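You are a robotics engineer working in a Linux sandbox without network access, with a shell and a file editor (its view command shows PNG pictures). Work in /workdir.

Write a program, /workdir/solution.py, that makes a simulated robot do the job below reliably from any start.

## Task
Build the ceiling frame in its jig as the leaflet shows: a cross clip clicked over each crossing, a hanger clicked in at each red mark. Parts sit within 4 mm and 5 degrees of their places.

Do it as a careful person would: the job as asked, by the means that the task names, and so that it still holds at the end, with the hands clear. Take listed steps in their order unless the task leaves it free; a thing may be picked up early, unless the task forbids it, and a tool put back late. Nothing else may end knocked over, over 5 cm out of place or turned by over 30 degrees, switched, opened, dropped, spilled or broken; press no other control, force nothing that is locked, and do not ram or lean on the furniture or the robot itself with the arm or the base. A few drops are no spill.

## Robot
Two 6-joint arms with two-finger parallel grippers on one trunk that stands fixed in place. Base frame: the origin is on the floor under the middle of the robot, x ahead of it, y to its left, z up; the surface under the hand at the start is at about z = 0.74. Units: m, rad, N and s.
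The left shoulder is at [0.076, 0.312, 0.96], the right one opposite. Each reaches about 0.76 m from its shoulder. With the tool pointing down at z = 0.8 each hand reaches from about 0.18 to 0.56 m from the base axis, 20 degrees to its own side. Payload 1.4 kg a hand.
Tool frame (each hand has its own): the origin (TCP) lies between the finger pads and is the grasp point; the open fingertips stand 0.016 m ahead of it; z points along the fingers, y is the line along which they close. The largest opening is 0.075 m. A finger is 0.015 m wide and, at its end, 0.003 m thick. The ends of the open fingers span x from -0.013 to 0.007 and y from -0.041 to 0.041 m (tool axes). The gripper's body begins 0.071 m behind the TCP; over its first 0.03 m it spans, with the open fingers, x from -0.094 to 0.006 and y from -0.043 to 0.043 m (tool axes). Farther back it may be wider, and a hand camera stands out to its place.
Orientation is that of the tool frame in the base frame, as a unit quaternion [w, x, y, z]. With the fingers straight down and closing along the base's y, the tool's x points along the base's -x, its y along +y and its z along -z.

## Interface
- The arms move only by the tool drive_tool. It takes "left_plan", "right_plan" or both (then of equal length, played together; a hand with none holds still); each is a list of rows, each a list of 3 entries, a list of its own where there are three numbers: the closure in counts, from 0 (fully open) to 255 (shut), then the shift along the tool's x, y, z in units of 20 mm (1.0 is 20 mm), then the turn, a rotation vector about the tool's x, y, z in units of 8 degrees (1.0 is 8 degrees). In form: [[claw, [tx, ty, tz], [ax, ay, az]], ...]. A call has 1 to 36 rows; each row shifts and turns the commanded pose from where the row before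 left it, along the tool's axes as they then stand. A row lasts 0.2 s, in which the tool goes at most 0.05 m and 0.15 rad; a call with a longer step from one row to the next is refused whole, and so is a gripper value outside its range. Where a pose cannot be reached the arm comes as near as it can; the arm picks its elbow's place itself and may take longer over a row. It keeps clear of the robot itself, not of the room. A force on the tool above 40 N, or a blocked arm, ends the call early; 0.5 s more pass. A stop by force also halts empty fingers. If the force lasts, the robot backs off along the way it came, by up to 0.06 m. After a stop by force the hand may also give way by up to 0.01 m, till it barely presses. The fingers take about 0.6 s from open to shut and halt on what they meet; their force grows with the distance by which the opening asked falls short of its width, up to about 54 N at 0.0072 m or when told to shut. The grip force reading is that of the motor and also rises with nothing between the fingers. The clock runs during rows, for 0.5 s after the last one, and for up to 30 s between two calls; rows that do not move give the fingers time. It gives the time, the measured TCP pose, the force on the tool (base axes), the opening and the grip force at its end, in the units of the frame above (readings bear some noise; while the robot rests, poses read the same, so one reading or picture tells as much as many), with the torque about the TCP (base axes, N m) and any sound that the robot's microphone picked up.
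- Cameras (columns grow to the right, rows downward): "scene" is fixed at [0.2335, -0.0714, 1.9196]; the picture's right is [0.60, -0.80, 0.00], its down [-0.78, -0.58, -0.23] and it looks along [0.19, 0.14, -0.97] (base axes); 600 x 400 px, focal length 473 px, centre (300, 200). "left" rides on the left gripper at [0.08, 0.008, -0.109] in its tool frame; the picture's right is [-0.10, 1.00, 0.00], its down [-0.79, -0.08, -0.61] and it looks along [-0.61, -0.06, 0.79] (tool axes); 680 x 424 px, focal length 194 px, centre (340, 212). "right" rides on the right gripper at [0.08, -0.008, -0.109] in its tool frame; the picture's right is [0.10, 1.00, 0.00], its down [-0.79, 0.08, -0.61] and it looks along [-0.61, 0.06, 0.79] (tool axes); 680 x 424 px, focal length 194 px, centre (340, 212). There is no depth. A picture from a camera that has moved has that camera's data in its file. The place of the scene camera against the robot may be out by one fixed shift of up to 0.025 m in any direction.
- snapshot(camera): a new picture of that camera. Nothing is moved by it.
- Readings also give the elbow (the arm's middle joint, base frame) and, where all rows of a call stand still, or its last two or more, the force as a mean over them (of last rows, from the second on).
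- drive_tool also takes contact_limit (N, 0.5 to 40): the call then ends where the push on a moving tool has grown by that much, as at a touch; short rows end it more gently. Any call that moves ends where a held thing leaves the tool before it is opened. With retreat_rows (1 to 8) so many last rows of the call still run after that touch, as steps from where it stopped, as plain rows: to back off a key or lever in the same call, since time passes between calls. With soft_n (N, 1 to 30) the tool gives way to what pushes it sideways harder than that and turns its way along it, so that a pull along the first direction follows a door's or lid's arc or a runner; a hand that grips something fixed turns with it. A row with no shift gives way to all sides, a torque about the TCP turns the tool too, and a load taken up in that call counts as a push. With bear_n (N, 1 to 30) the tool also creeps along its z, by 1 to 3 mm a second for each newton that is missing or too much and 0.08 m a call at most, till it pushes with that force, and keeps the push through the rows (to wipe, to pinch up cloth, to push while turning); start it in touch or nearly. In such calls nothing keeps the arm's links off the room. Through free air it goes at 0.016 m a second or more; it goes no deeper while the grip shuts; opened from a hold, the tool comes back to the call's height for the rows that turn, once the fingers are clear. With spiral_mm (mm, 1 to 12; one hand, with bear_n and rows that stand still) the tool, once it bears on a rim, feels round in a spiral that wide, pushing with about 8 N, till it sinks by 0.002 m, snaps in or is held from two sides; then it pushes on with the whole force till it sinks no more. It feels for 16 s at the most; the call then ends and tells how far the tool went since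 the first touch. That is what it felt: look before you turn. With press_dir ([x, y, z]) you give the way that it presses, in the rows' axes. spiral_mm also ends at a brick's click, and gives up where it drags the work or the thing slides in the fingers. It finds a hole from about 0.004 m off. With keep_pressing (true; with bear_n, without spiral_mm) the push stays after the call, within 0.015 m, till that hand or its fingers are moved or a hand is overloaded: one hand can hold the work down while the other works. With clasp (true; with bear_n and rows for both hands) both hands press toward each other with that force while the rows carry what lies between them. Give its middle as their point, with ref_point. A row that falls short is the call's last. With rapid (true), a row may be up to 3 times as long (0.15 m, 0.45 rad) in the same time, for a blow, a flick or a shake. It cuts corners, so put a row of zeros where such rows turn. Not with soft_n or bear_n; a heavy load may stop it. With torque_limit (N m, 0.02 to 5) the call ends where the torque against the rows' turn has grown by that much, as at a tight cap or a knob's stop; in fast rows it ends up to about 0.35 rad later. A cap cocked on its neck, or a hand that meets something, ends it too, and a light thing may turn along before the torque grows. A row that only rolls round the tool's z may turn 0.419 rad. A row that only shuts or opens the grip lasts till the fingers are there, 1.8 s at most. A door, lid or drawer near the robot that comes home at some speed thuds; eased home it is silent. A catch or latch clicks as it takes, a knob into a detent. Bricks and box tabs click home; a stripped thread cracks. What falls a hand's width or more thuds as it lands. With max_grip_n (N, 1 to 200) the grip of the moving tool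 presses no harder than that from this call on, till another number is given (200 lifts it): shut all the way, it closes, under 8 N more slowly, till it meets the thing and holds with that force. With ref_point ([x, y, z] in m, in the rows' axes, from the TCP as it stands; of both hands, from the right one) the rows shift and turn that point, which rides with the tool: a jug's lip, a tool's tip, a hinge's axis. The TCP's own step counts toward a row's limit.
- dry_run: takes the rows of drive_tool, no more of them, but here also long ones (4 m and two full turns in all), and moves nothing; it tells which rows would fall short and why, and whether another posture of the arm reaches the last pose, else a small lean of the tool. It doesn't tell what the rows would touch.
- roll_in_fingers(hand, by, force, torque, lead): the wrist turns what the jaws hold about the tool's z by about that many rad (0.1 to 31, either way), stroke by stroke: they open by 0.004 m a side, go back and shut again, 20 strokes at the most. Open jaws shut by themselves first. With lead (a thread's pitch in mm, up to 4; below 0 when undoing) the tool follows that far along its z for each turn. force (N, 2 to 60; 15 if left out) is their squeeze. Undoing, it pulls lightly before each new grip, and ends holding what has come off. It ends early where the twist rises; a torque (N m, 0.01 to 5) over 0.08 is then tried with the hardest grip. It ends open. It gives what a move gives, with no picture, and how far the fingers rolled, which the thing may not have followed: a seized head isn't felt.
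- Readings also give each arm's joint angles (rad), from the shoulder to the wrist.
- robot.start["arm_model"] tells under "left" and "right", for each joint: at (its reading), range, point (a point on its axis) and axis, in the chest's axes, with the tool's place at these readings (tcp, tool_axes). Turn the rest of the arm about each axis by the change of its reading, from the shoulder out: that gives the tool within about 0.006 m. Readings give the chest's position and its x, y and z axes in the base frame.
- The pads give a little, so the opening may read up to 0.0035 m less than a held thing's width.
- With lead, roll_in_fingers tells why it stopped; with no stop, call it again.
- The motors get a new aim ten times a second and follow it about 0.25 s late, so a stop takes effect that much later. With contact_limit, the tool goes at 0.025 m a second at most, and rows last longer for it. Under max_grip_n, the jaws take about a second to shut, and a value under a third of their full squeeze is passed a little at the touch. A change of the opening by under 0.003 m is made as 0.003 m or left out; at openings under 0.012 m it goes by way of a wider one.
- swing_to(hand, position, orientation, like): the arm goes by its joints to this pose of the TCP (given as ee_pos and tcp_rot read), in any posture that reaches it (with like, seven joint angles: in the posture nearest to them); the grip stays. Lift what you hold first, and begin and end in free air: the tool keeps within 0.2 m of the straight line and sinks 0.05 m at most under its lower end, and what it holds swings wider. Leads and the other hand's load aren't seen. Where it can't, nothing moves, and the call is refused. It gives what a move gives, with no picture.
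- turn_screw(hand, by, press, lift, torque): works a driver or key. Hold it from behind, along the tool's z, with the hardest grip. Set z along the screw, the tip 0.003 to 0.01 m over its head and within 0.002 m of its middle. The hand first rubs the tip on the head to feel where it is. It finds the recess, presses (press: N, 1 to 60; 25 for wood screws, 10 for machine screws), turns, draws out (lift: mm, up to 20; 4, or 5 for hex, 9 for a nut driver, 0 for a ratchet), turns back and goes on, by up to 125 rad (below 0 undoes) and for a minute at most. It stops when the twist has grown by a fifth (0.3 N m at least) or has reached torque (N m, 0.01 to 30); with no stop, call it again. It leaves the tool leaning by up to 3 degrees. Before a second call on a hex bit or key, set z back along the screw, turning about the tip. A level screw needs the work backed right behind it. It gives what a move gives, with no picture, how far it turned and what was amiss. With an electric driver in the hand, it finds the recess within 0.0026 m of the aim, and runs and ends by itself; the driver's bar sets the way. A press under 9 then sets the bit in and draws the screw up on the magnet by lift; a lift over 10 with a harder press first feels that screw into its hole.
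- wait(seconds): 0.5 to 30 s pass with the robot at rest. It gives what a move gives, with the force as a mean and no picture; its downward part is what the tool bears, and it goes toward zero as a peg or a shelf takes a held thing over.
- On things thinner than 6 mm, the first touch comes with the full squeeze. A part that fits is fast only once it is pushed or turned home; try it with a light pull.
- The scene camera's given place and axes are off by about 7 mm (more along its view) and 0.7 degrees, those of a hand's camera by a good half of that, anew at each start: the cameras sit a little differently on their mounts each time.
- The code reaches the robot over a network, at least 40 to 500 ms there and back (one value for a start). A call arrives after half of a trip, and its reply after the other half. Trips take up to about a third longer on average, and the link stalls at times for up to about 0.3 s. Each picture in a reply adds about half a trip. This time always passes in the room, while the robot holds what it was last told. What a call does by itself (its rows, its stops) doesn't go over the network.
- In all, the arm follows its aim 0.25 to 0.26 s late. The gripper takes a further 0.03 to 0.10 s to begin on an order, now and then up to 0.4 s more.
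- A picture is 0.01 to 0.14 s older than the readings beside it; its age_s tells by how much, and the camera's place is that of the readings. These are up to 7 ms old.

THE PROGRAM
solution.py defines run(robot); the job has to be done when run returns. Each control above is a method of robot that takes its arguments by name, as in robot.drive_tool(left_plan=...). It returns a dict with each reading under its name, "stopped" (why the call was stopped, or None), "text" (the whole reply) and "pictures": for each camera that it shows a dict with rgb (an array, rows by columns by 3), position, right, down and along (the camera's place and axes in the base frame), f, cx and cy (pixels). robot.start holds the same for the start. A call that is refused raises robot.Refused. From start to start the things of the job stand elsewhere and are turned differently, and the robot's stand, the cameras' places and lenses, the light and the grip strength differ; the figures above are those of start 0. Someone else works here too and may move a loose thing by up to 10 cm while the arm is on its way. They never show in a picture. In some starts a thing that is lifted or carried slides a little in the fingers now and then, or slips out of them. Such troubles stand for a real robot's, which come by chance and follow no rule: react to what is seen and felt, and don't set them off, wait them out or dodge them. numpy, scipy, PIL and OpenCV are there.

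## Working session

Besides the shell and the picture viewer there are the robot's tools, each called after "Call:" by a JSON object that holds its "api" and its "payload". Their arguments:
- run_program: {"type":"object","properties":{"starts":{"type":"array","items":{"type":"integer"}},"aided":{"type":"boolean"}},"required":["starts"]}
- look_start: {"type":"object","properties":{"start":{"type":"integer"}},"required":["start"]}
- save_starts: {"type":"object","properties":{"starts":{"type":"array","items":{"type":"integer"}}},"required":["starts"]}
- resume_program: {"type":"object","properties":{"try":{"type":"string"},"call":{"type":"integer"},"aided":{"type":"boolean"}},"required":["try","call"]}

Start 0 reads:
t: 0.0
left_ee_pos: [0.2495, 0.478, 0.9694]
left_tcp_rot: [0.0, -0.002, 1.0, 0.008]
left_force: [0.3, 1.3, 0.0]
left_torque: [0.03, 0.01, -0.01]
left_opening: 0.0749
left_gripper_force: 0.0
left_joint angles: [-0.644, 0.073, 0.0, 1.791, 1.267, 1.583, -0.641]
left_elbow: [0.0909, 0.3239, 1.2228]
right_ee_pos: [0.3112, -0.1224, 0.9706]
right_tcp_rot: [0.003, -0.003, 1.0, -0.001]
right_force: [0.2, -0.2, 0.6]
right_torque: [-0.02, -0.02, -0.05]
right_opening: 0.0749
right_gripper_force: 0.1
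right_joint angles: [0.545, 0.272, 0.0, 1.55, 1.314, 1.576, 0.539]
right_elbow: [0.1379, -0.2532, 1.2139]
chest position: [-0.0001, 0.0001, 0.9598]
chest axes: [[1.0, 0.0004, 0.0], [-0.0004, 1.0, 0.0], [0.0, 0.0, 1.0]]
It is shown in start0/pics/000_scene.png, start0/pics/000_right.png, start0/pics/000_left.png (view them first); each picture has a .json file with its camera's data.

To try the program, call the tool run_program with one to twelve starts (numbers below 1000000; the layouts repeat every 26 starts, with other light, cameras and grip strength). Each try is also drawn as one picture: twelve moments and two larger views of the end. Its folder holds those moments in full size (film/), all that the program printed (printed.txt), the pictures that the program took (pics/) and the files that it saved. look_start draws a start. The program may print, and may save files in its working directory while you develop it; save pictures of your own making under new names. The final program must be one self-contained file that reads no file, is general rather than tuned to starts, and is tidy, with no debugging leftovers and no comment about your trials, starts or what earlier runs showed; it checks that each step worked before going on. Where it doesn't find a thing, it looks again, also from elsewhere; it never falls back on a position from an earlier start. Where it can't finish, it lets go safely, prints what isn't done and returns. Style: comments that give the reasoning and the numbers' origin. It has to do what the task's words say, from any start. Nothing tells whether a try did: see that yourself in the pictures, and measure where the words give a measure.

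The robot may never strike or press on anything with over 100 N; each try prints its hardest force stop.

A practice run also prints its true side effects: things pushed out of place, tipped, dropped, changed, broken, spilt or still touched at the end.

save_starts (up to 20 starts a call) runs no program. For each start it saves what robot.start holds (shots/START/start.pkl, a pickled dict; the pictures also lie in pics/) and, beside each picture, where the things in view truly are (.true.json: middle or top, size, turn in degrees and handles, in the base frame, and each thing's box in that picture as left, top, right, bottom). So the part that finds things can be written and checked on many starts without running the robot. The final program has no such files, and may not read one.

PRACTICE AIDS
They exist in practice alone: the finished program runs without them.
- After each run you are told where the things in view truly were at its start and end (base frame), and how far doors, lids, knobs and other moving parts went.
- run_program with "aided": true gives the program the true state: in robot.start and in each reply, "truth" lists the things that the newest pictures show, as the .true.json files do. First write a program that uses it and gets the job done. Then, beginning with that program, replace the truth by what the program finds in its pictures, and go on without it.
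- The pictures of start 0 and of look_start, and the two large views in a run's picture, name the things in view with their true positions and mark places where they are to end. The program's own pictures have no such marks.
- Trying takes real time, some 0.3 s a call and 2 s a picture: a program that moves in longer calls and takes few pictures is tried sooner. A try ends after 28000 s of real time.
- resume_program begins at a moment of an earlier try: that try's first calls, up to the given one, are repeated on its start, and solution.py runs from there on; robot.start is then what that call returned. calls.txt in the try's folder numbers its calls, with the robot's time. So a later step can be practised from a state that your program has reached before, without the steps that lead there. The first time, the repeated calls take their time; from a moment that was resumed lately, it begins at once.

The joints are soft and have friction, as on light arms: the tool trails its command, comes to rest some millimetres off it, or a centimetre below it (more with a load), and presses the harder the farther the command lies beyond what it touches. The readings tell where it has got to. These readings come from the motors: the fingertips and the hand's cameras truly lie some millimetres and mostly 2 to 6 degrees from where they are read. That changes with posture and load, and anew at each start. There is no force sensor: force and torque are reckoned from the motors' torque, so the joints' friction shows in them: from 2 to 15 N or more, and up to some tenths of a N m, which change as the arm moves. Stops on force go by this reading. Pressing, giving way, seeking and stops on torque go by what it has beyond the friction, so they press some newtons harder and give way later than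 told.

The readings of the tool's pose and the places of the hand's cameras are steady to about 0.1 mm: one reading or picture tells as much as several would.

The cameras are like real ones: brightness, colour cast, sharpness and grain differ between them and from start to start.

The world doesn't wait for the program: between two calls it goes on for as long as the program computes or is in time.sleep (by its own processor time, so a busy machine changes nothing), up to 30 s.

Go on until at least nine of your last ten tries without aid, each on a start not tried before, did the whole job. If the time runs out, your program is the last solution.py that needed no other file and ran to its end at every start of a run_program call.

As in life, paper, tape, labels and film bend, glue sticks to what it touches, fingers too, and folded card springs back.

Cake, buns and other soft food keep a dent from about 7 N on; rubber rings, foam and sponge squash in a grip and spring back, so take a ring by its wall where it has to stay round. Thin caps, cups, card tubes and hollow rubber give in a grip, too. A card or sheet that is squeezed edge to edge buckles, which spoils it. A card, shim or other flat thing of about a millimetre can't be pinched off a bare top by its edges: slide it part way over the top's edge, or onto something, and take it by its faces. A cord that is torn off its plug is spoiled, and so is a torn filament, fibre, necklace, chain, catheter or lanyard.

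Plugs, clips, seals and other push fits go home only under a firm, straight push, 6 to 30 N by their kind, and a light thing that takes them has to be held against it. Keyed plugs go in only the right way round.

```bash
cd /workdir; ls -laR . | head -50; cat start0/pics/*.json; nproc; free -g; python3 -c "import numpy, scipy, cv2; print(numpy.__version__, scipy.__version__, cv2.__version__)"
```

```text
.:
total 16
drwxr-xr-x  4 agent agent 4096 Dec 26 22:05 .
drwxr-xr-x 22 root  root  4096 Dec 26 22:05 ..
drwxr-xr-x  2 agent agent 4096 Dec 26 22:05 pics
drwxr-xr-x  3 agent agent 4096 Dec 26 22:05 start0

./pics:
total 8
drwxr-xr-x 2 agent agent 4096 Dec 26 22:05 .
drwxr-xr-x 4 agent agent 4096 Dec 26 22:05 ..

./start0:
total 12
drwxr-xr-x 3 agent agent 4096 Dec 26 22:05 .
drwxr-xr-x 4 agent agent 4096 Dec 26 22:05 ..
drwxr-xr-x 2 agent agent 4096 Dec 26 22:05 pics

./start0/pics:
total 1304
drwxr-xr-x 2 agent agent   4096 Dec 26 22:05 .
drwxr-xr-x 3 agent agent   4096 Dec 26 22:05 ..
-rw-r--r-- 1 agent agent    198 Jan  1  1970 000_left.json
-rw-r--r-- 1 agent agent 442250 Jan  1  1970 000_left.png
-rw-r--r-- 1 agent agent    200 Jan  1  1970 000_right.json
-rw-r--r-- 1 agent agent 448143 Jan  1  1970 000_right.png
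-rw-r--r-- 1 agent agent    199 Jan  1  1970 000_scene.json
-rw-r--r-- 1 agent agent 419940 Jan  1  1970 000_scene.png
{"position": [0.1686, 0.4839, 1.0785], "right": [0.0948, 0.9954, 0.0145], "down": [0.7876, -0.0839, 0.6104], "along": [0.6088, -0.0465, -0.792], "f": 194.0, "cx": 340.0, "cy": 212.0, "age_s": 0.049}{"position": [0.2306, -0.1316, 1.0801], "right": [-0.1014, 0.9948, -0.0029], "down": [0.7832, 0.0816, 0.6165], "along": [0.6135, 0.0603, -0.7875], "f": 194.0, "cx": 340.0, "cy": 212.0, "age_s": 0.024}{"position": [0.2335, -0.0714, 1.9196], "right": [0.5991, -0.8007, 0.0], "down": [-0.7788, -0.5828, -0.2319], "along": [0.1857, 0.1389, -0.9727], "f": 472.8, "cx": 300.0, "cy": 200.0, "age_s": 0.094}2
               total        used        free      shared  buff/cache   available
Mem:               3           0           3           0           0           3
Swap:              0           0           0
2.3.5 1.16.1 4.12.0
```

View /workdir/start0/pics/000_scene.png

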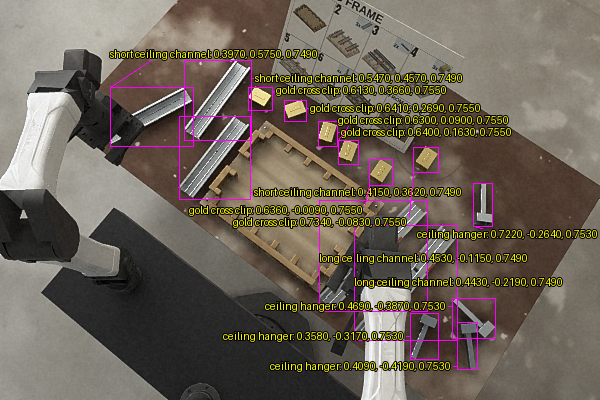

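View /workdir/start0/pics/000_right.png

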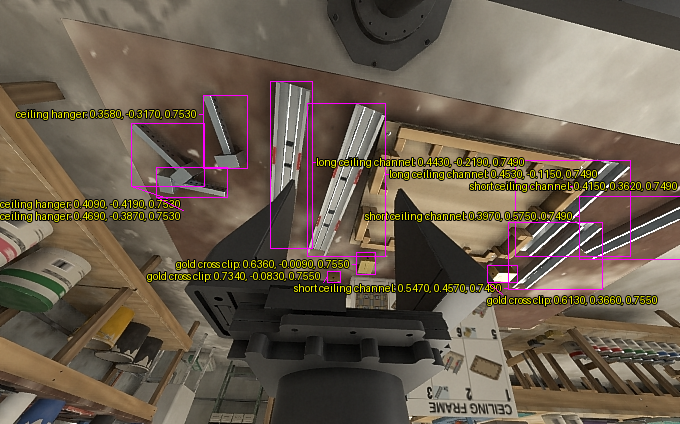

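View /workdir/start0/pics/000_left.png

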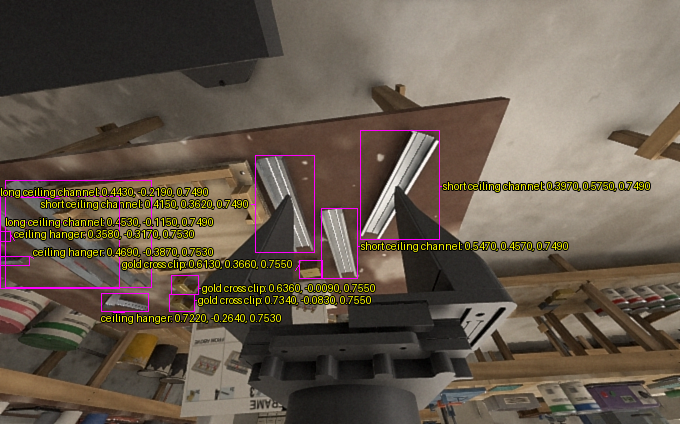

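Call:
{"api": "save_starts", "payload": {"starts": [0,1,2,3,4,5,6,7,8,9,10,11,12,13,14,15,16,17,18,19]}}

```text
shots/0: start.pkl, pics/000_scene.true.json, pics/000_right.true.json, pics/000_left.true.json
shots/1: start.pkl, pics/000_scene.true.json, pics/000_right.true.json, pics/000_left.true.json
shots/2: start.pkl, pics/000_scene.true.json, pics/000_right.true.json, pics/000_left.true.json
shots/3: start.pkl, pics/000_scene.true.json, pics/000_right.true.json, pics/000_left.true.json
shots/4: start.pkl, pics/000_scene.true.json, pics/000_right.true.json, pics/000_left.true.json
shots/5: start.pkl, pics/000_scene.true.json, pics/000_right.true.json, pics/000_left.true.json
shots/6: start.pkl, pics/000_scene.true.json, pics/000_right.true.json, pics/000_left.true.json
shots/7: start.pkl, pics/000_scene.true.json, pics/000_right.true.json, pics/000_left.true.json
shots/8: start.pkl, pics/000_scene.true.json, pics/000_right.true.json, pics/000_left.true.json
shots/9: start.pkl, pics/000_scene.true.json, pics/000_right.true.json, pics/000_left.true.json
shots/10: start.pkl, pics/000_scene.true.json, pics/000_right.true.json, pics/000_left.true.json
shots/11: start.pkl, pics/000_scene.true.json, pics/000_right.true.json, pics/000_left.true.json
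shots/12: start.pkl, pics/000_scene.true.json, pics/000_right.true.json, pics/000_left.true.json
shots/13: start.pkl, pics/000_scene.true.json, pics/000_right.true.json, pics/000_left.true.json
shots/14: start.pkl, pics/000_scene.true.json, pics/000_right.true.json, pics/000_left.true.json
shots/15: start.pkl, pics/000_scene.true.json, pics/000_right.true.json, pics/000_left.true.json
shots/16: start.pkl, pics/000_scene.true.json, pics/000_right.true.json, pics/000_left.true.json
shots/17: start.pkl, pics/000_scene.true.json, pics/000_right.true.json, pics/000_left.true.json
shots/18: start.pkl, pics/000_scene.true.json, pics/000_right.true.json, pics/000_left.true.json
shots/19: start.pkl, pics/000_scene.true.json, pics/000_right.true.json, pics/000_left.true.json
```

Call:
{"api": "save_starts", "payload": {"starts": [20,21,22,23,24,25]}}

```text
shots/20: start.pkl, pics/000_scene.true.json, pics/000_right.true.json, pics/000_left.true.json
shots/21: start.pkl, pics/000_scene.true.json, pics/000_right.true.json, pics/000_left.true.json
shots/22: start.pkl, pics/000_scene.true.json, pics/000_right.true.json, pics/000_left.true.json
shots/23: start.pkl, pics/000_scene.true.json, pics/000_right.true.json, pics/000_left.true.json
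shots/24: start.pkl, pics/000_scene.true.json, pics/000_right.true.json, pics/000_left.true.json
shots/25: start.pkl, pics/000_scene.true.json, pics/000_right.true.json, pics/000_left.true.json
```

```bash
cd /workdir; ls shots/0 shots/0/pics; cat shots/0/pics/000_scene.true.json; echo; python3 -c "
import pickle
s=pickle.load(open('shots/0/start.pkl','rb'))
for k,v in s.items():
    if k=='pictures':
        for c,p in v.items(): print(c,{a:(b.shape if a=='rgb' else b) for a,b in p.items()})
    else: print(k,':',v)
"
```

```text
shots/0:
pics
start.pkl

shots/0/pics:
000_left.json
000_left.png
000_left.true.json
000_right.json
000_right.png
000_right.true.json
000_scene.json
000_scene.png
000_scene.true.json
{"time_s": 0.0, "things": [{"name": "short ceiling channel", "centre": [0.415, 0.362, 0.749], "size": [0.24, 0.047, 0.018], "yaw": 2.0, "tilt": 0, "foot_top_z": [0.74, 0.758], "box": [179, 116, 250, 199]}, {"name": "short ceiling channel", "centre": [0.547, 0.457, 0.749], "size": [0.24, 0.047, 0.018], "yaw": 4.0, "tilt": 0, "foot_top_z": [0.74, 0.758], "box": [184, 60, 251, 140]}, {"name": "short ceiling channel", "centre": [0.397, 0.575, 0.749], "size": [0.24, 0.047, 0.018], "yaw": -23.0, "tilt": 0, "foot_top_z": [0.74, 0.758], "box": [110, 87, 193, 146]}, {"name": "long ceiling channel", "centre": [0.453, -0.115, 0.749], "size": [0.34, 0.047, 0.018], "yaw": 172.0, "tilt": 0, "foot_top_z": [0.74, 0.758], "box": [319, 200, 427, 311]}, {"name": "long ceiling channel", "centre": [0.443, -0.219, 0.749], "size": [0.34, 0.047, 0.018], "yaw": -5.0, "tilt": 0, "foot_top_z": [0.74, 0.758], "box": [354, 225, 457, 340]}, {"name": "gold cross clip", "centre": [0.613, 0.366, 0.755], "size": [0.052, 0.036, 0.03], "yaw": -84.0, "tilt": 0, "foot_top_z": [0.74, 0.77], "box": [248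, 87, 272, 110]}, {"name": "gold cross clip", "centre": [0.641, 0.269, 0.755], "size": [0.052, 0.036, 0.03], "yaw": -32.0, "tilt": 0, "foot_top_z": [0.74, 0.77], "box": [284, 100, 306, 121]}, {"name": "gold cross clip", "centre": [0.64, 0.163, 0.755], "size": [0.052, 0.036, 0.03], "yaw": 19.0, "tilt": 0, "foot_top_z": [0.74, 0.77], "box": [318, 121, 337, 146]}, {"name": "gold cross clip", "centre": [0.63, 0.09, 0.755], "size": [0.052, 0.036, 0.03], "yaw": 16.0, "tilt": 0, "foot_top_z": [0.74, 0.77], "box": [338, 140, 358, 164]}, {"name": "gold cross clip", "centre": [0.636, -0.009, 0.755], "size": [0.052, 0.036, 0.03], "yaw": 3.0, "tilt": 0, "foot_top_z": [0.74, 0.77], "box": [369, 159, 392, 185]}, {"name": "gold cross clip", "centre": [0.734, -0.083, 0.755], "size": [0.052, 0.036, 0.03], "yaw": -179.0, "tilt": 0, "foot_top_z": [0.74, 0.77], "box": [413, 147, 438, 172]}, {"name": "ceiling hanger", "centre": [0.358, -0.317, 0.753], "size": [0.032, 0.036, 0.105], "yaw": -167.0, "tilt": 96, "foot_top_z": [0.732, 0.774], "box": [410, 313, 438, 359]}, {"name": "ceiling hanger", "centre": [0.409, -0.419, 0.753], "size": [0.032, 0.036, 0.105], "yaw": -138.0, "tilt": 96, "foot_top_z": [0.732, 0.774], "box": [457, 322, 477, 369]}, {"name": "ceiling hanger", "centre": [0.469, -0.387, 0.753], "size": [0.032, 0.036, 0.105], "yaw": 80.0, "tilt": 96, "foot_top_z": [0.732, 0.774], "box": [452, 298, 495, 338]}, {"name": "ceiling hanger", "centre": [0.722, -0.264, 0.753], "size": [0.032, 0.036, 0.105], "yaw": 28.0, "tilt": 96, "foot_top_z": [0.732, 0.774], "box": [473, 183, 492, 226]}]}
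stopped : None
text : t: 0.0
left_ee_pos: [0.2495, 0.478, 0.9694]
left_tcp_rot: [0.0, -0.002, 1.0, 0.008]
left_force: [0.3, 1.3, 0.0]
left_torque: [0.03, 0.01, -0.01]
left_opening: 0.0749
left_gripper_force: 0.0
left_joint angles: [-0.644, 0.073, 0.0, 1.791, 1.267, 1.583, -0.641]
left_elbow: [0.0909, 0.3239, 1.2228]
right_ee_pos: [0.3112, -0.1224, 0.9706]
right_tcp_rot: [0.003, -0.003, 1.0, -0.001]
right_force: [0.2, -0.2, 0.6]
right_torque: [-0.02, -0.02, -0.05]
right_opening: 0.0749
right_gripper_force: 0.1
right_joint angles: [0.545, 0.272, 0.0, 1.55, 1.314, 1.576, 0.539]
right_elbow: [0.1379, -0.2532, 1.2139]
chest position: [-0.0001, 0.0001, 0.9598]
chest axes: [[1.0, 0.0004, 0.0], [-0.0004, 1.0, 0.0], [0.0, 0.0, 1.0]]
t : 0.0
left_ee_pos : [0.2495, 0.478, 0.9694]
left_tcp_rot : [0.0, -0.002, 1.0, 0.008]
left_force : [0.3, 1.3, 0.0]
left_torque : [0.03, 0.01, -0.01]
left_opening : 0.0749
left_gripper_force : 0.0
left_joint angles : [-0.644, 0.073, 0.0, 1.791, 1.267, 1.583, -0.641]
left_elbow : [0.0909, 0.3239, 1.2228]
right_ee_pos : [0.3112, -0.1224, 0.9706]
right_tcp_rot : [0.003, -0.003, 1.0, -0.001]
right_force : [0.2, -0.2, 0.6]
right_torque : [-0.02, -0.02, -0.05]
right_opening : 0.0749
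right_gripper_force : 0.1
right_joint angles : [0.545, 0.272, 0.0, 1.55, 1.314, 1.576, 0.539]
right_elbow : [0.1379, -0.2532, 1.2139]
chest position : [-0.0001, 0.0001, 0.9598]
chest axes : [[1.0, 0.0004, 0.0], [-0.0004, 1.0, 0.0], [0.0, 0.0, 1.0]]
scene {'position': array([ 0.2335, -0.0714,  1.9196]), 'right': array([ 0.5991, -0.8007,  0.    ]), 'down': array([-0.7788, -0.5828, -0.2319]), 'along': array([ 0.1857,  0.1389, -0.9727]), 'f': 472.8, 'cx': 300.0, 'cy': 200.0, 'age_s': 0.094, 'rgb': (400, 600, 3)}
right {'position': array([ 0.2306, -0.1316,  1.0801]), 'right': array([-0.1014,  0.9948, -0.0029]), 'down': array([0.7832, 0.0816, 0.6165]), 'along': array([ 0.6135,  0.0603, -0.7875]), 'f': 194.0, 'cx': 340.0, 'cy': 212.0, 'age_s': 0.024, 'rgb': (424, 680, 3)}
left {'position': array([0.1686, 0.4839, 1.0785]), 'right': array([0.0948, 0.9954, 0.0145]), 'down': array([ 0.7876, -0.0839,  0.6104]), 'along': array([ 0.6088, -0.0465, -0.792 ]), 'f': 194.0, 'cx': 340.0, 'cy': 212.0, 'age_s': 0.049, 'rgb': (424, 680, 3)}
arm_model : {'left': {'at': [-0.64385, 0.07383, 0.0, 1.79141, 1.26659, 1.58336, -0.64054], 'range': [[-2.58309, 3.01942], [-1.53589, 2.05949], [0.0, 0.0], [0.03491, 3.05433], [-1.53589, 1.53589], [0.03491, 3.10669], [-2.05949, 2.05949]], 'point': [[0.06, 0.3, -0.0409], [0.076, 0.312, 0.0], [0.076, 0.312, 0.0], [0.0916, 0.3237, 0.2633], [0.293, 0.4749, 0.2496], [0.3252, 0.499, 0.1759], [0.2936, 0.4759, 0.1403]], 'axis': [[0.0, 0.0, -1.0], [-0.6002, 0.7998, 0.0], [0.0, 0.0, 0.0], [-0.6002, 0.7998, 0.0], [-0.6002, 0.7998, 0.0], [0.7998, 0.6002, 0.0096], [-0.0001, -0.0157, 0.9999]], 'slides': [False, False, False, False, False, False, False], 'tcp': [0.2496, 0.4778, 0.0093], 'tool_axes': [[-1.0, -0.0033, -0.0002], [-0.0033, 0.9999, 0.0157], [0.0001, 0.0157, -0.9999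]]}, 'right': {'at': [0.54384, 0.27262, 0.0, 1.5502, 1.31371, 1.57551, 0.53913], 'range': [[-2.58309, 3.01942], [-1.53589, 2.05949], [0.0, 0.0], [0.03491, 3.05433], [-1.53589, 1.53589], [0.03491, 3.10669], [-2.05949, 2.05949]], 'point': [[0.06, -0.3, -0.0409], [0.0771, -0.2896, 0.0], [0.0771, -0.2896, 0.0], [0.1379, -0.2528, 0.2542], [0.3538, -0.1223, 0.2512], [0.3879, -0.1017, 0.1774], [0.3543, -0.1222, 0.1419]], 'axis': [[0.0, 0.0, 1.0], [-0.5174, 0.8557, 0.0], [0.0, 0.0, 0.0], [-0.5174, 0.8557, 0.0], [-0.5174, 0.8557, 0.0], [-0.8557, -0.5174, -0.005], [0.0067, -0.0014, -1.0]], 'slides': [False, False, False, False, False, False, False], 'tcp': [0.3112, -0.1226, 0.0106], 'tool_axes': [[-1.0, -0.0048, -0.0067], [-0.0048, 1.0, -0.0015], [0.0067, -0.0014, -1.0]]}}
```

```bash
cd /workdir; mkdir -p v; python3 -c "
from PIL import Image
im=Image.open('shots/0/pics/000_scene.png'); im.resize((1800,1200),Image.LANCZOS).save('v/a.png')
"
```

```text
(no output)
```

View /workdir/v/a.png

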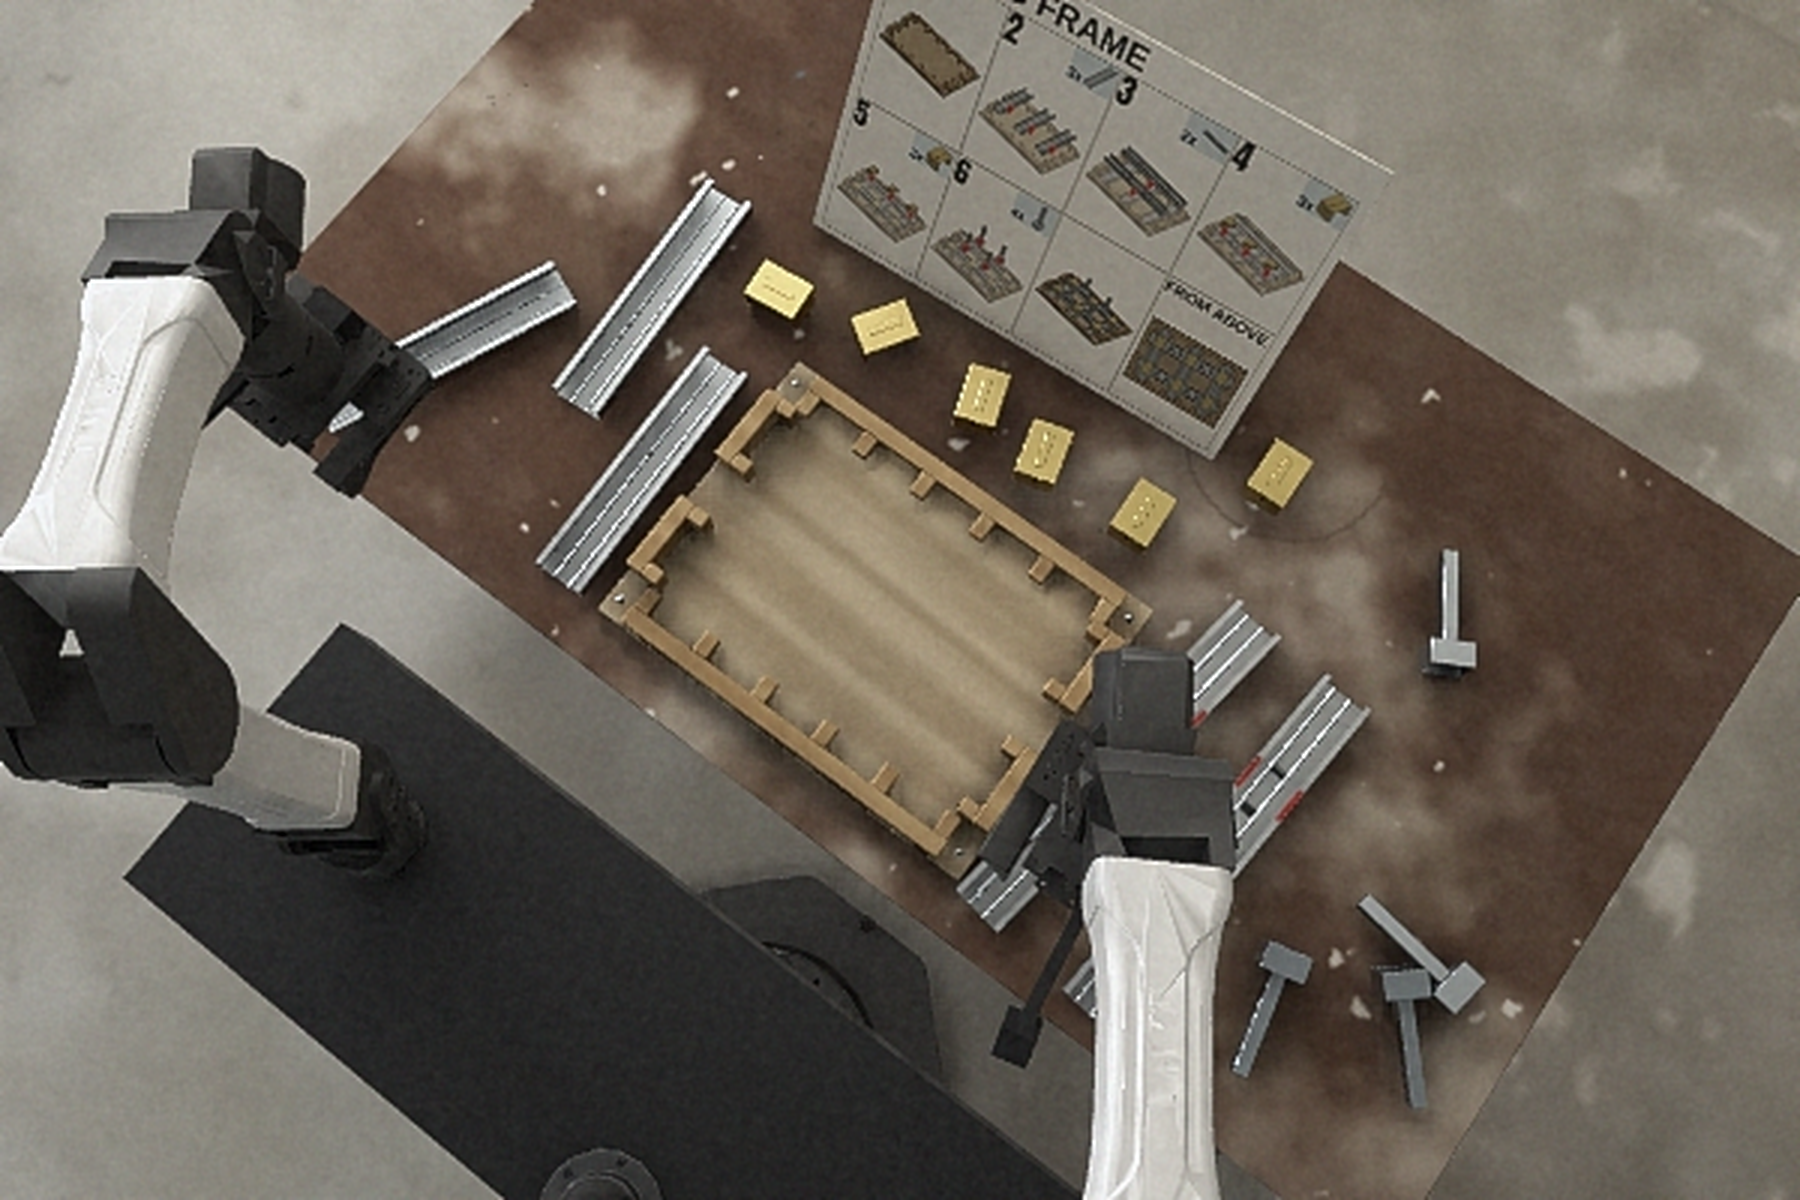

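```bash
cd /workdir; python3 -c "
from PIL import Image, ImageDraw
for k,rng in enumerate([range(0,9),range(9,18),range(18,26)]):
    M=Image.new('RGB',(1800,1200))
    for j,i in enumerate(rng):
        im=Image.open(f'shots/{i}/pics/000_scene.png').convert('RGB'); ImageDraw.Draw(im).text((5,5),str(i),fill=(255,255,0))
        M.paste(im,((j%3)*600,(j//3)*400))
    M.save(f'v/m{k}.png')
"
```

```text
(no output)
```

View /workdir/v/m0.png

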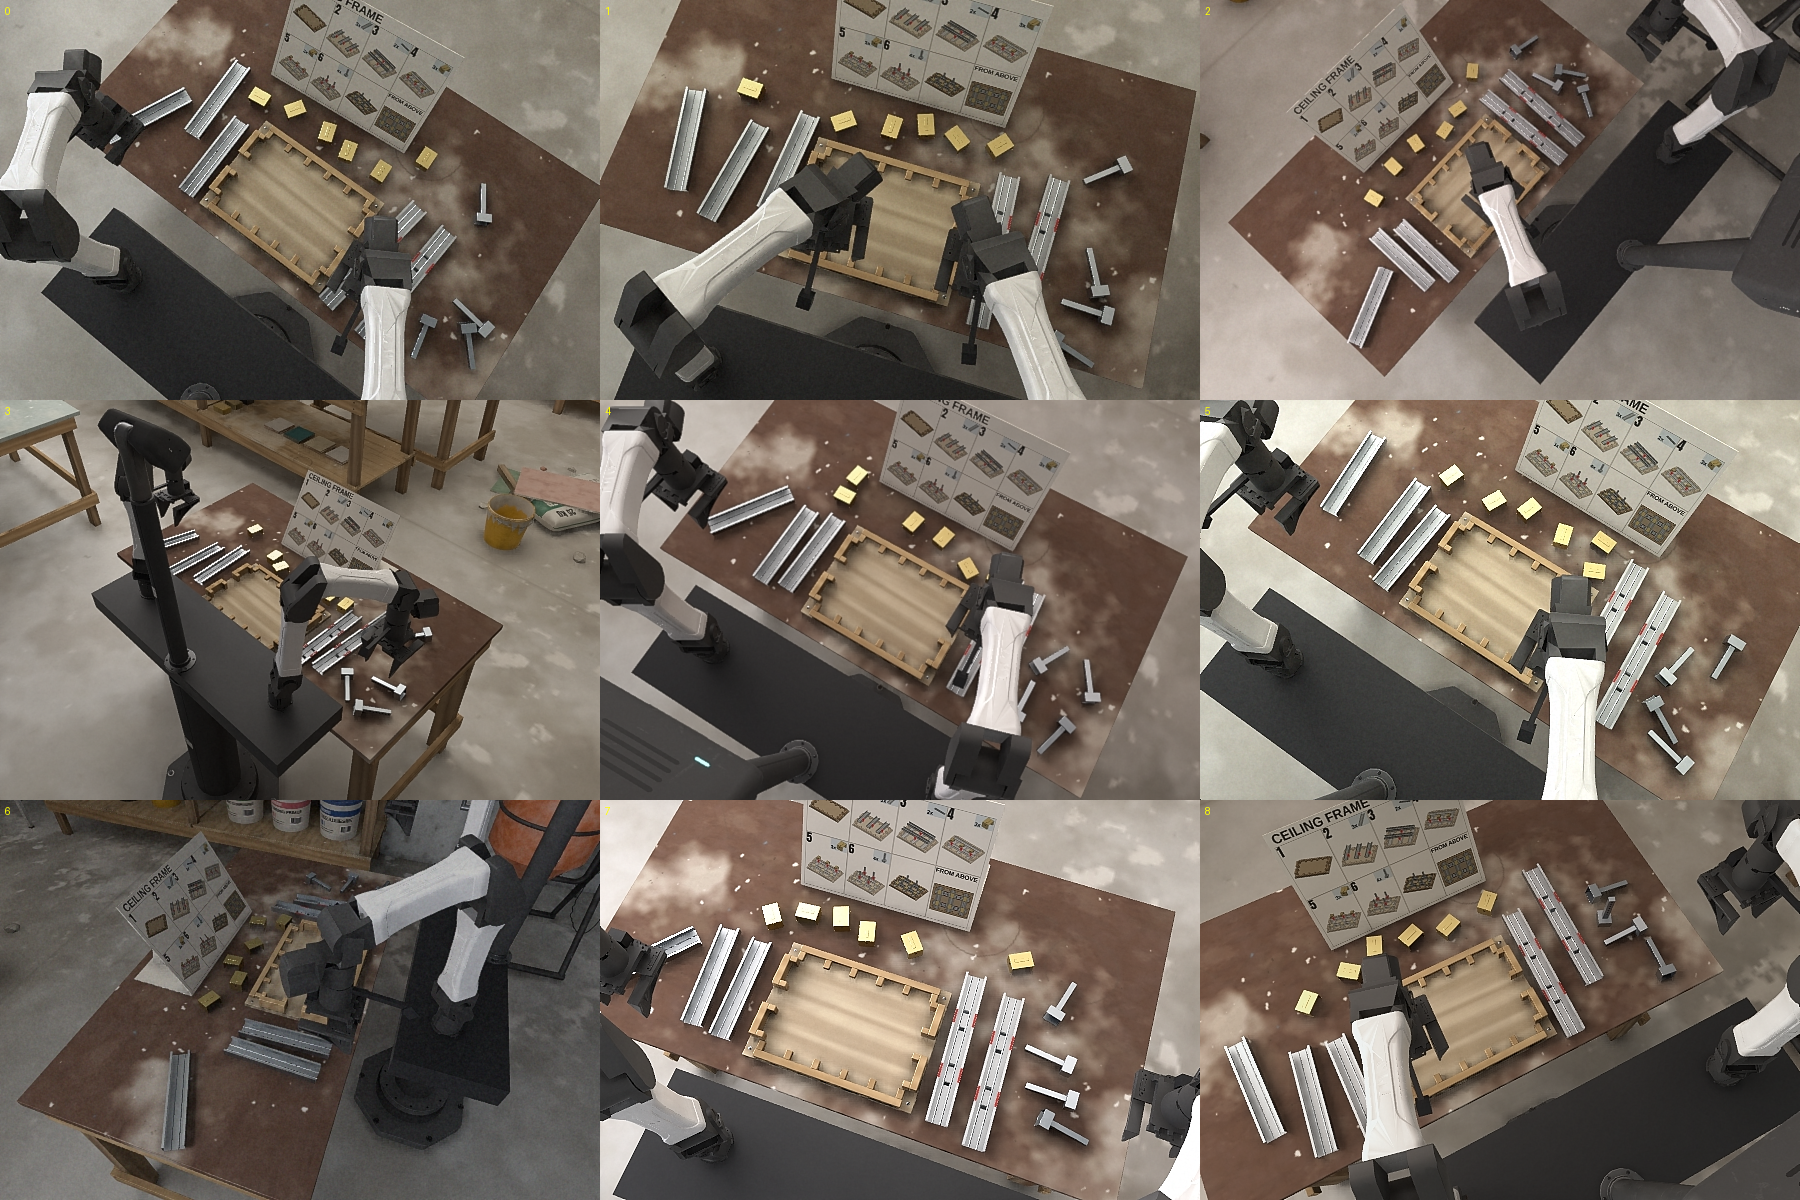

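View /workdir/v/m1.png

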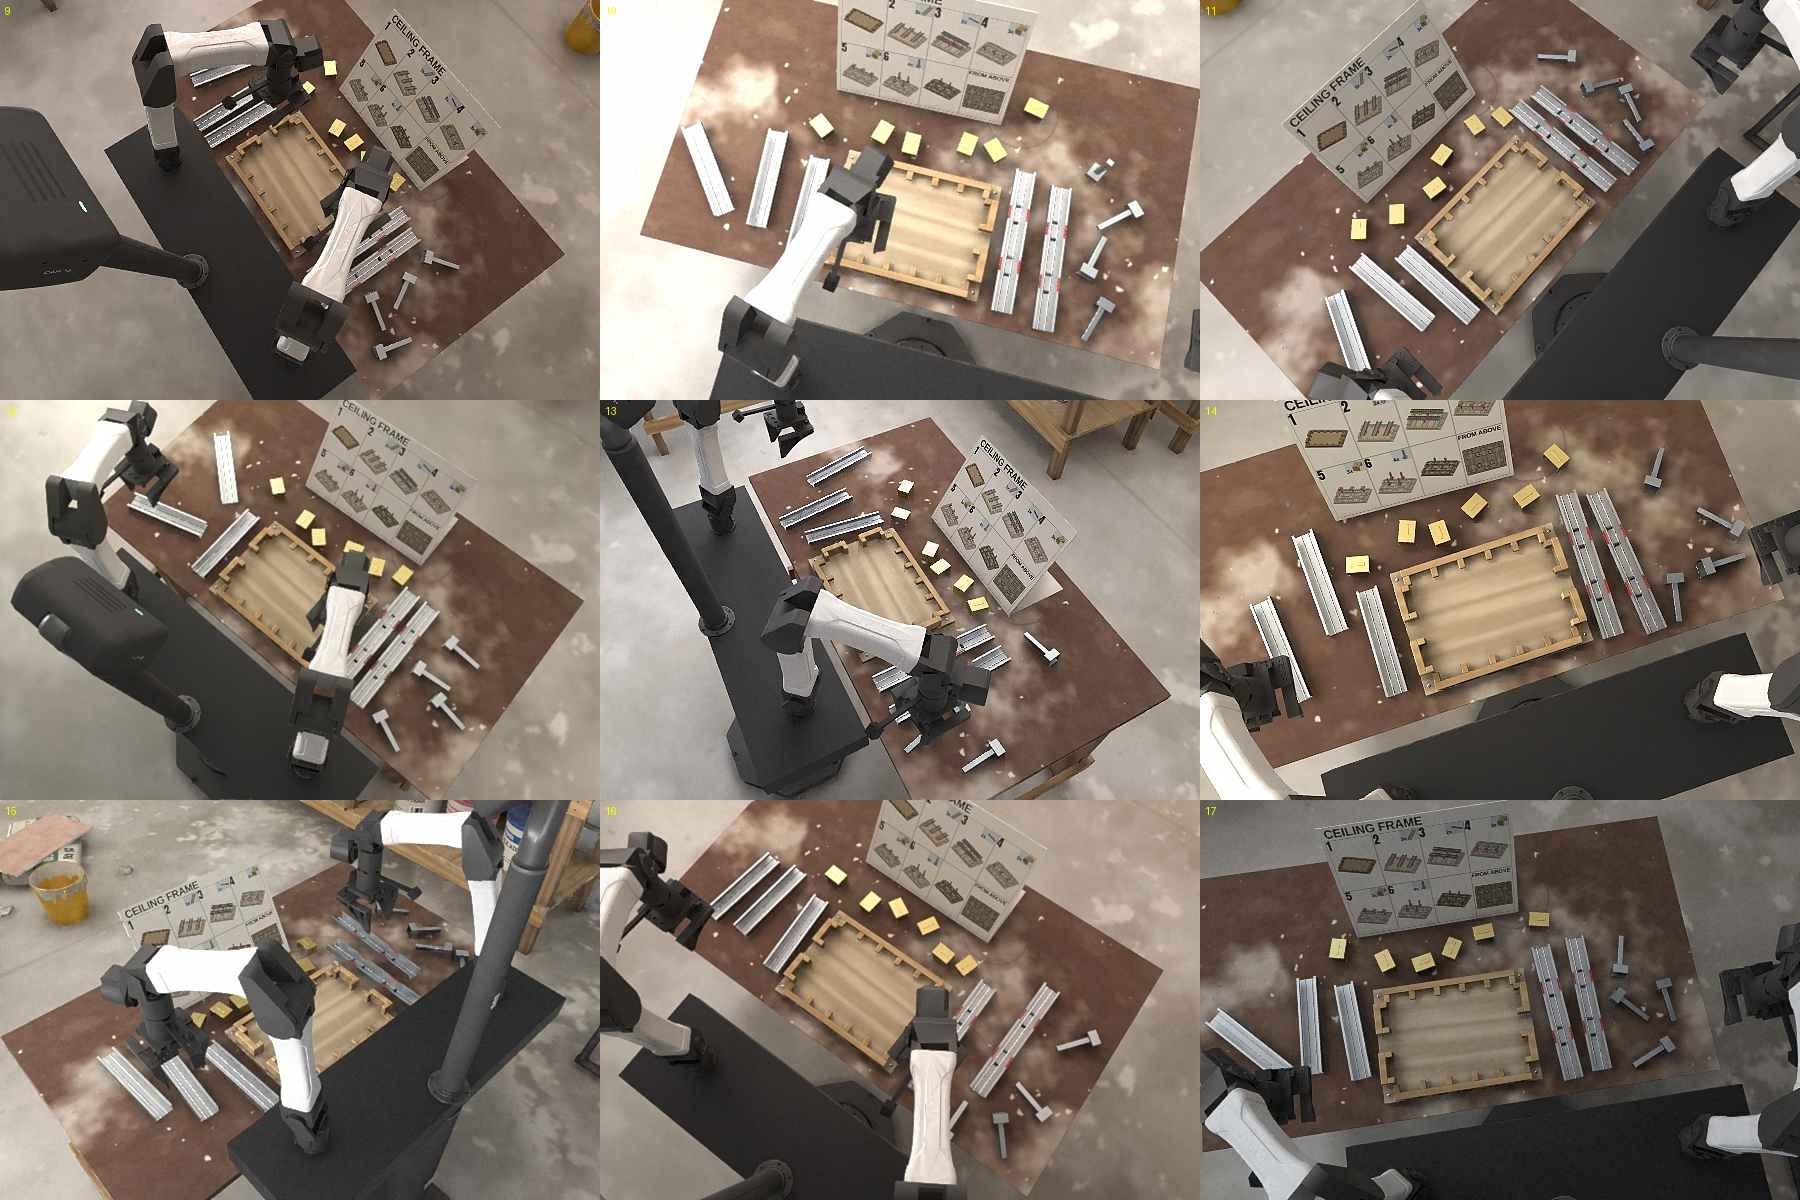

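View /workdir/v/m2.png

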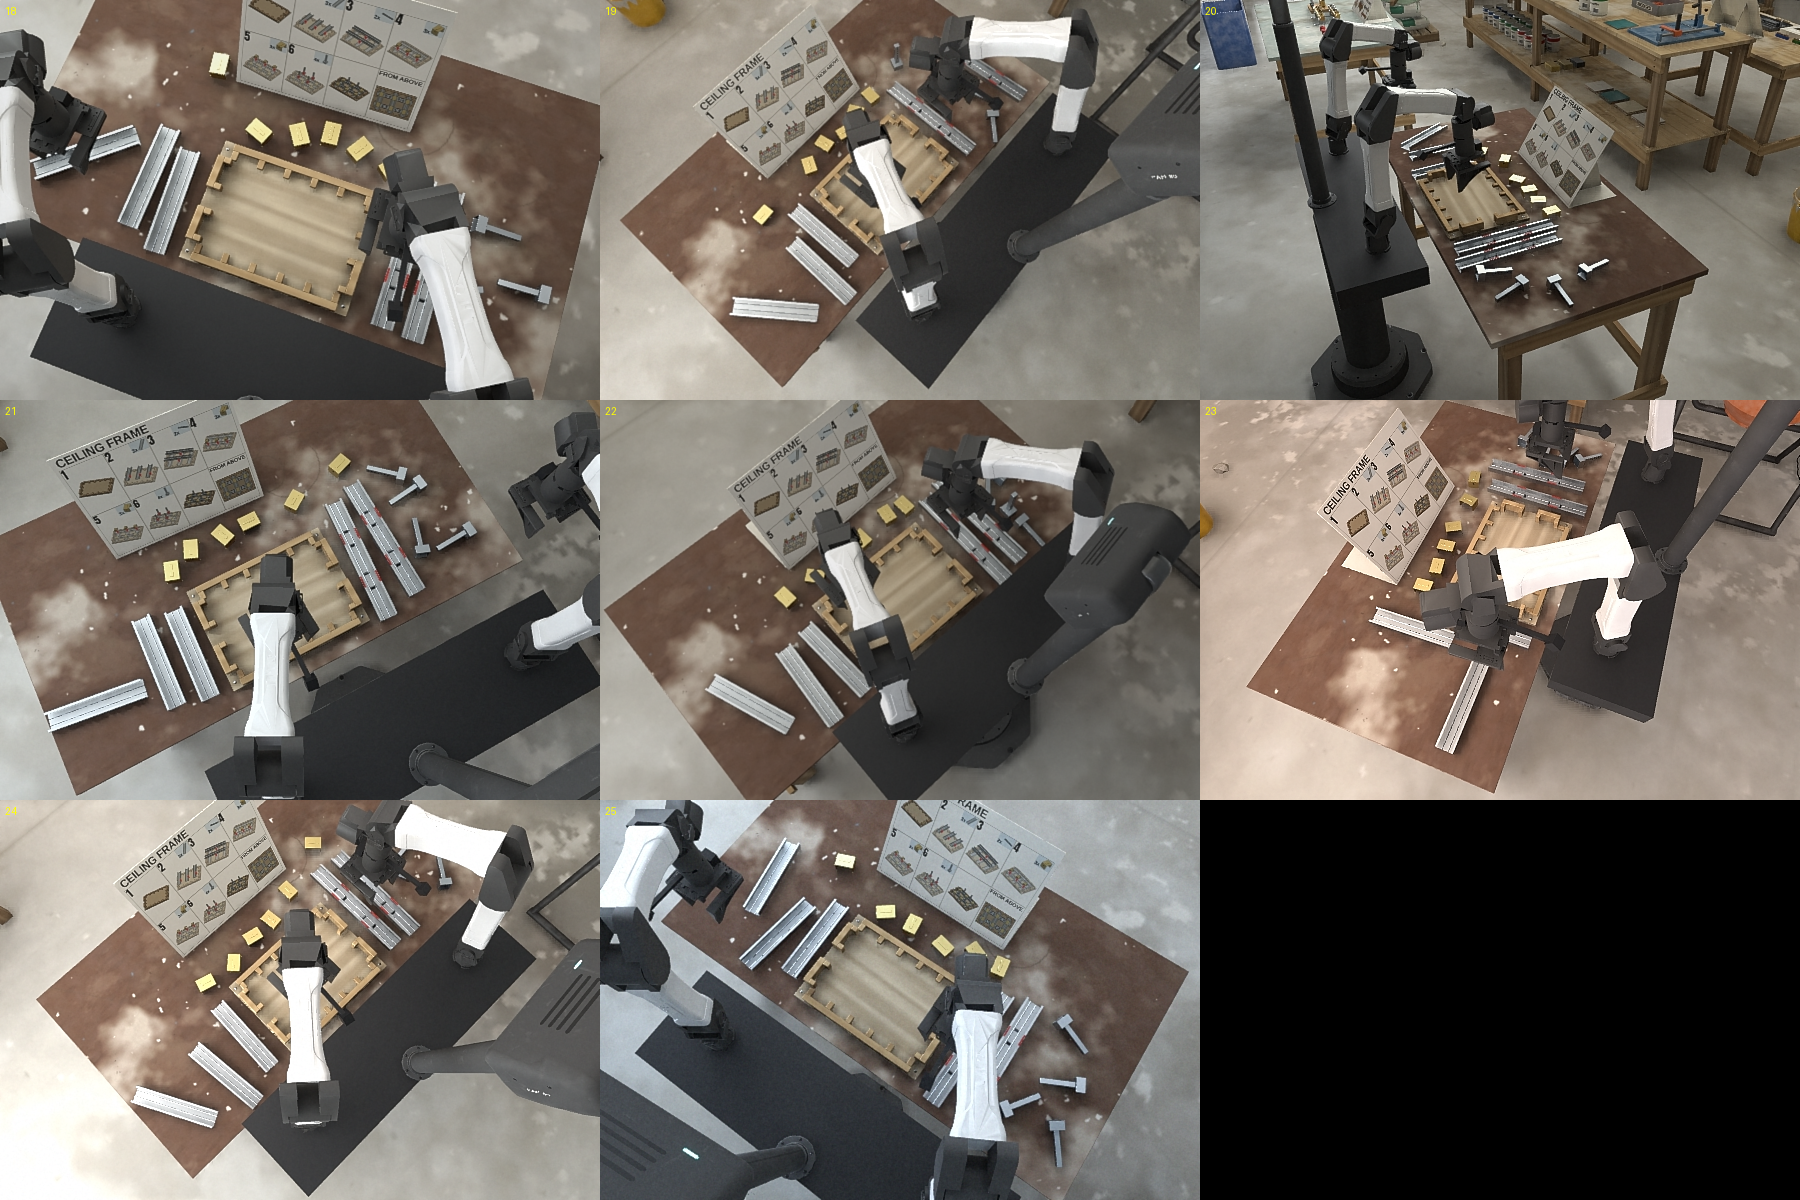

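Call:
{"api": "look_start", "payload": {"start": 1}}

```text
t: 0.0
left_ee_pos: [0.3104, 0.1238, 0.9703]
left_tcp_rot: [0.001, 0.0, 1.0, 0.001]
left_force: [1.0, 0.8, -0.4]
left_torque: [-0.02, -0.01, 0.02]
left_opening: 0.0751
left_gripper_force: 0.1
left_joint angles: [0.541, 0.272, 0.0, 1.552, 1.316, 1.573, 0.539]
left_elbow: [0.1379, 0.253, 1.2141]
right_ee_pos: [0.3091, -0.1265, 0.9704]
right_tcp_rot: [0.002, -0.003, 1.0, -0.002]
right_force: [-0.2, -0.4, -0.7]
right_torque: [-0.01, 0.0, 0.0]
right_opening: 0.0751
right_gripper_force: 0.0
right_joint angles: [0.538, 0.26, 0.0, 1.567, 1.312, 1.574, 0.532]
right_elbow: [0.1359, -0.2551, 1.2149]
chest position: [-0.0, 0.0, 0.96]
chest axes: [[1.0, 0.0004, 0.0], [-0.0004, 1.0, 0.0], [0.0, 0.0, 1.0]]
pictures: runs/003_start1/pics/000_scene.png, runs/003_start1/pics/000_right.png, runs/003_start1/pics/000_left.png
```

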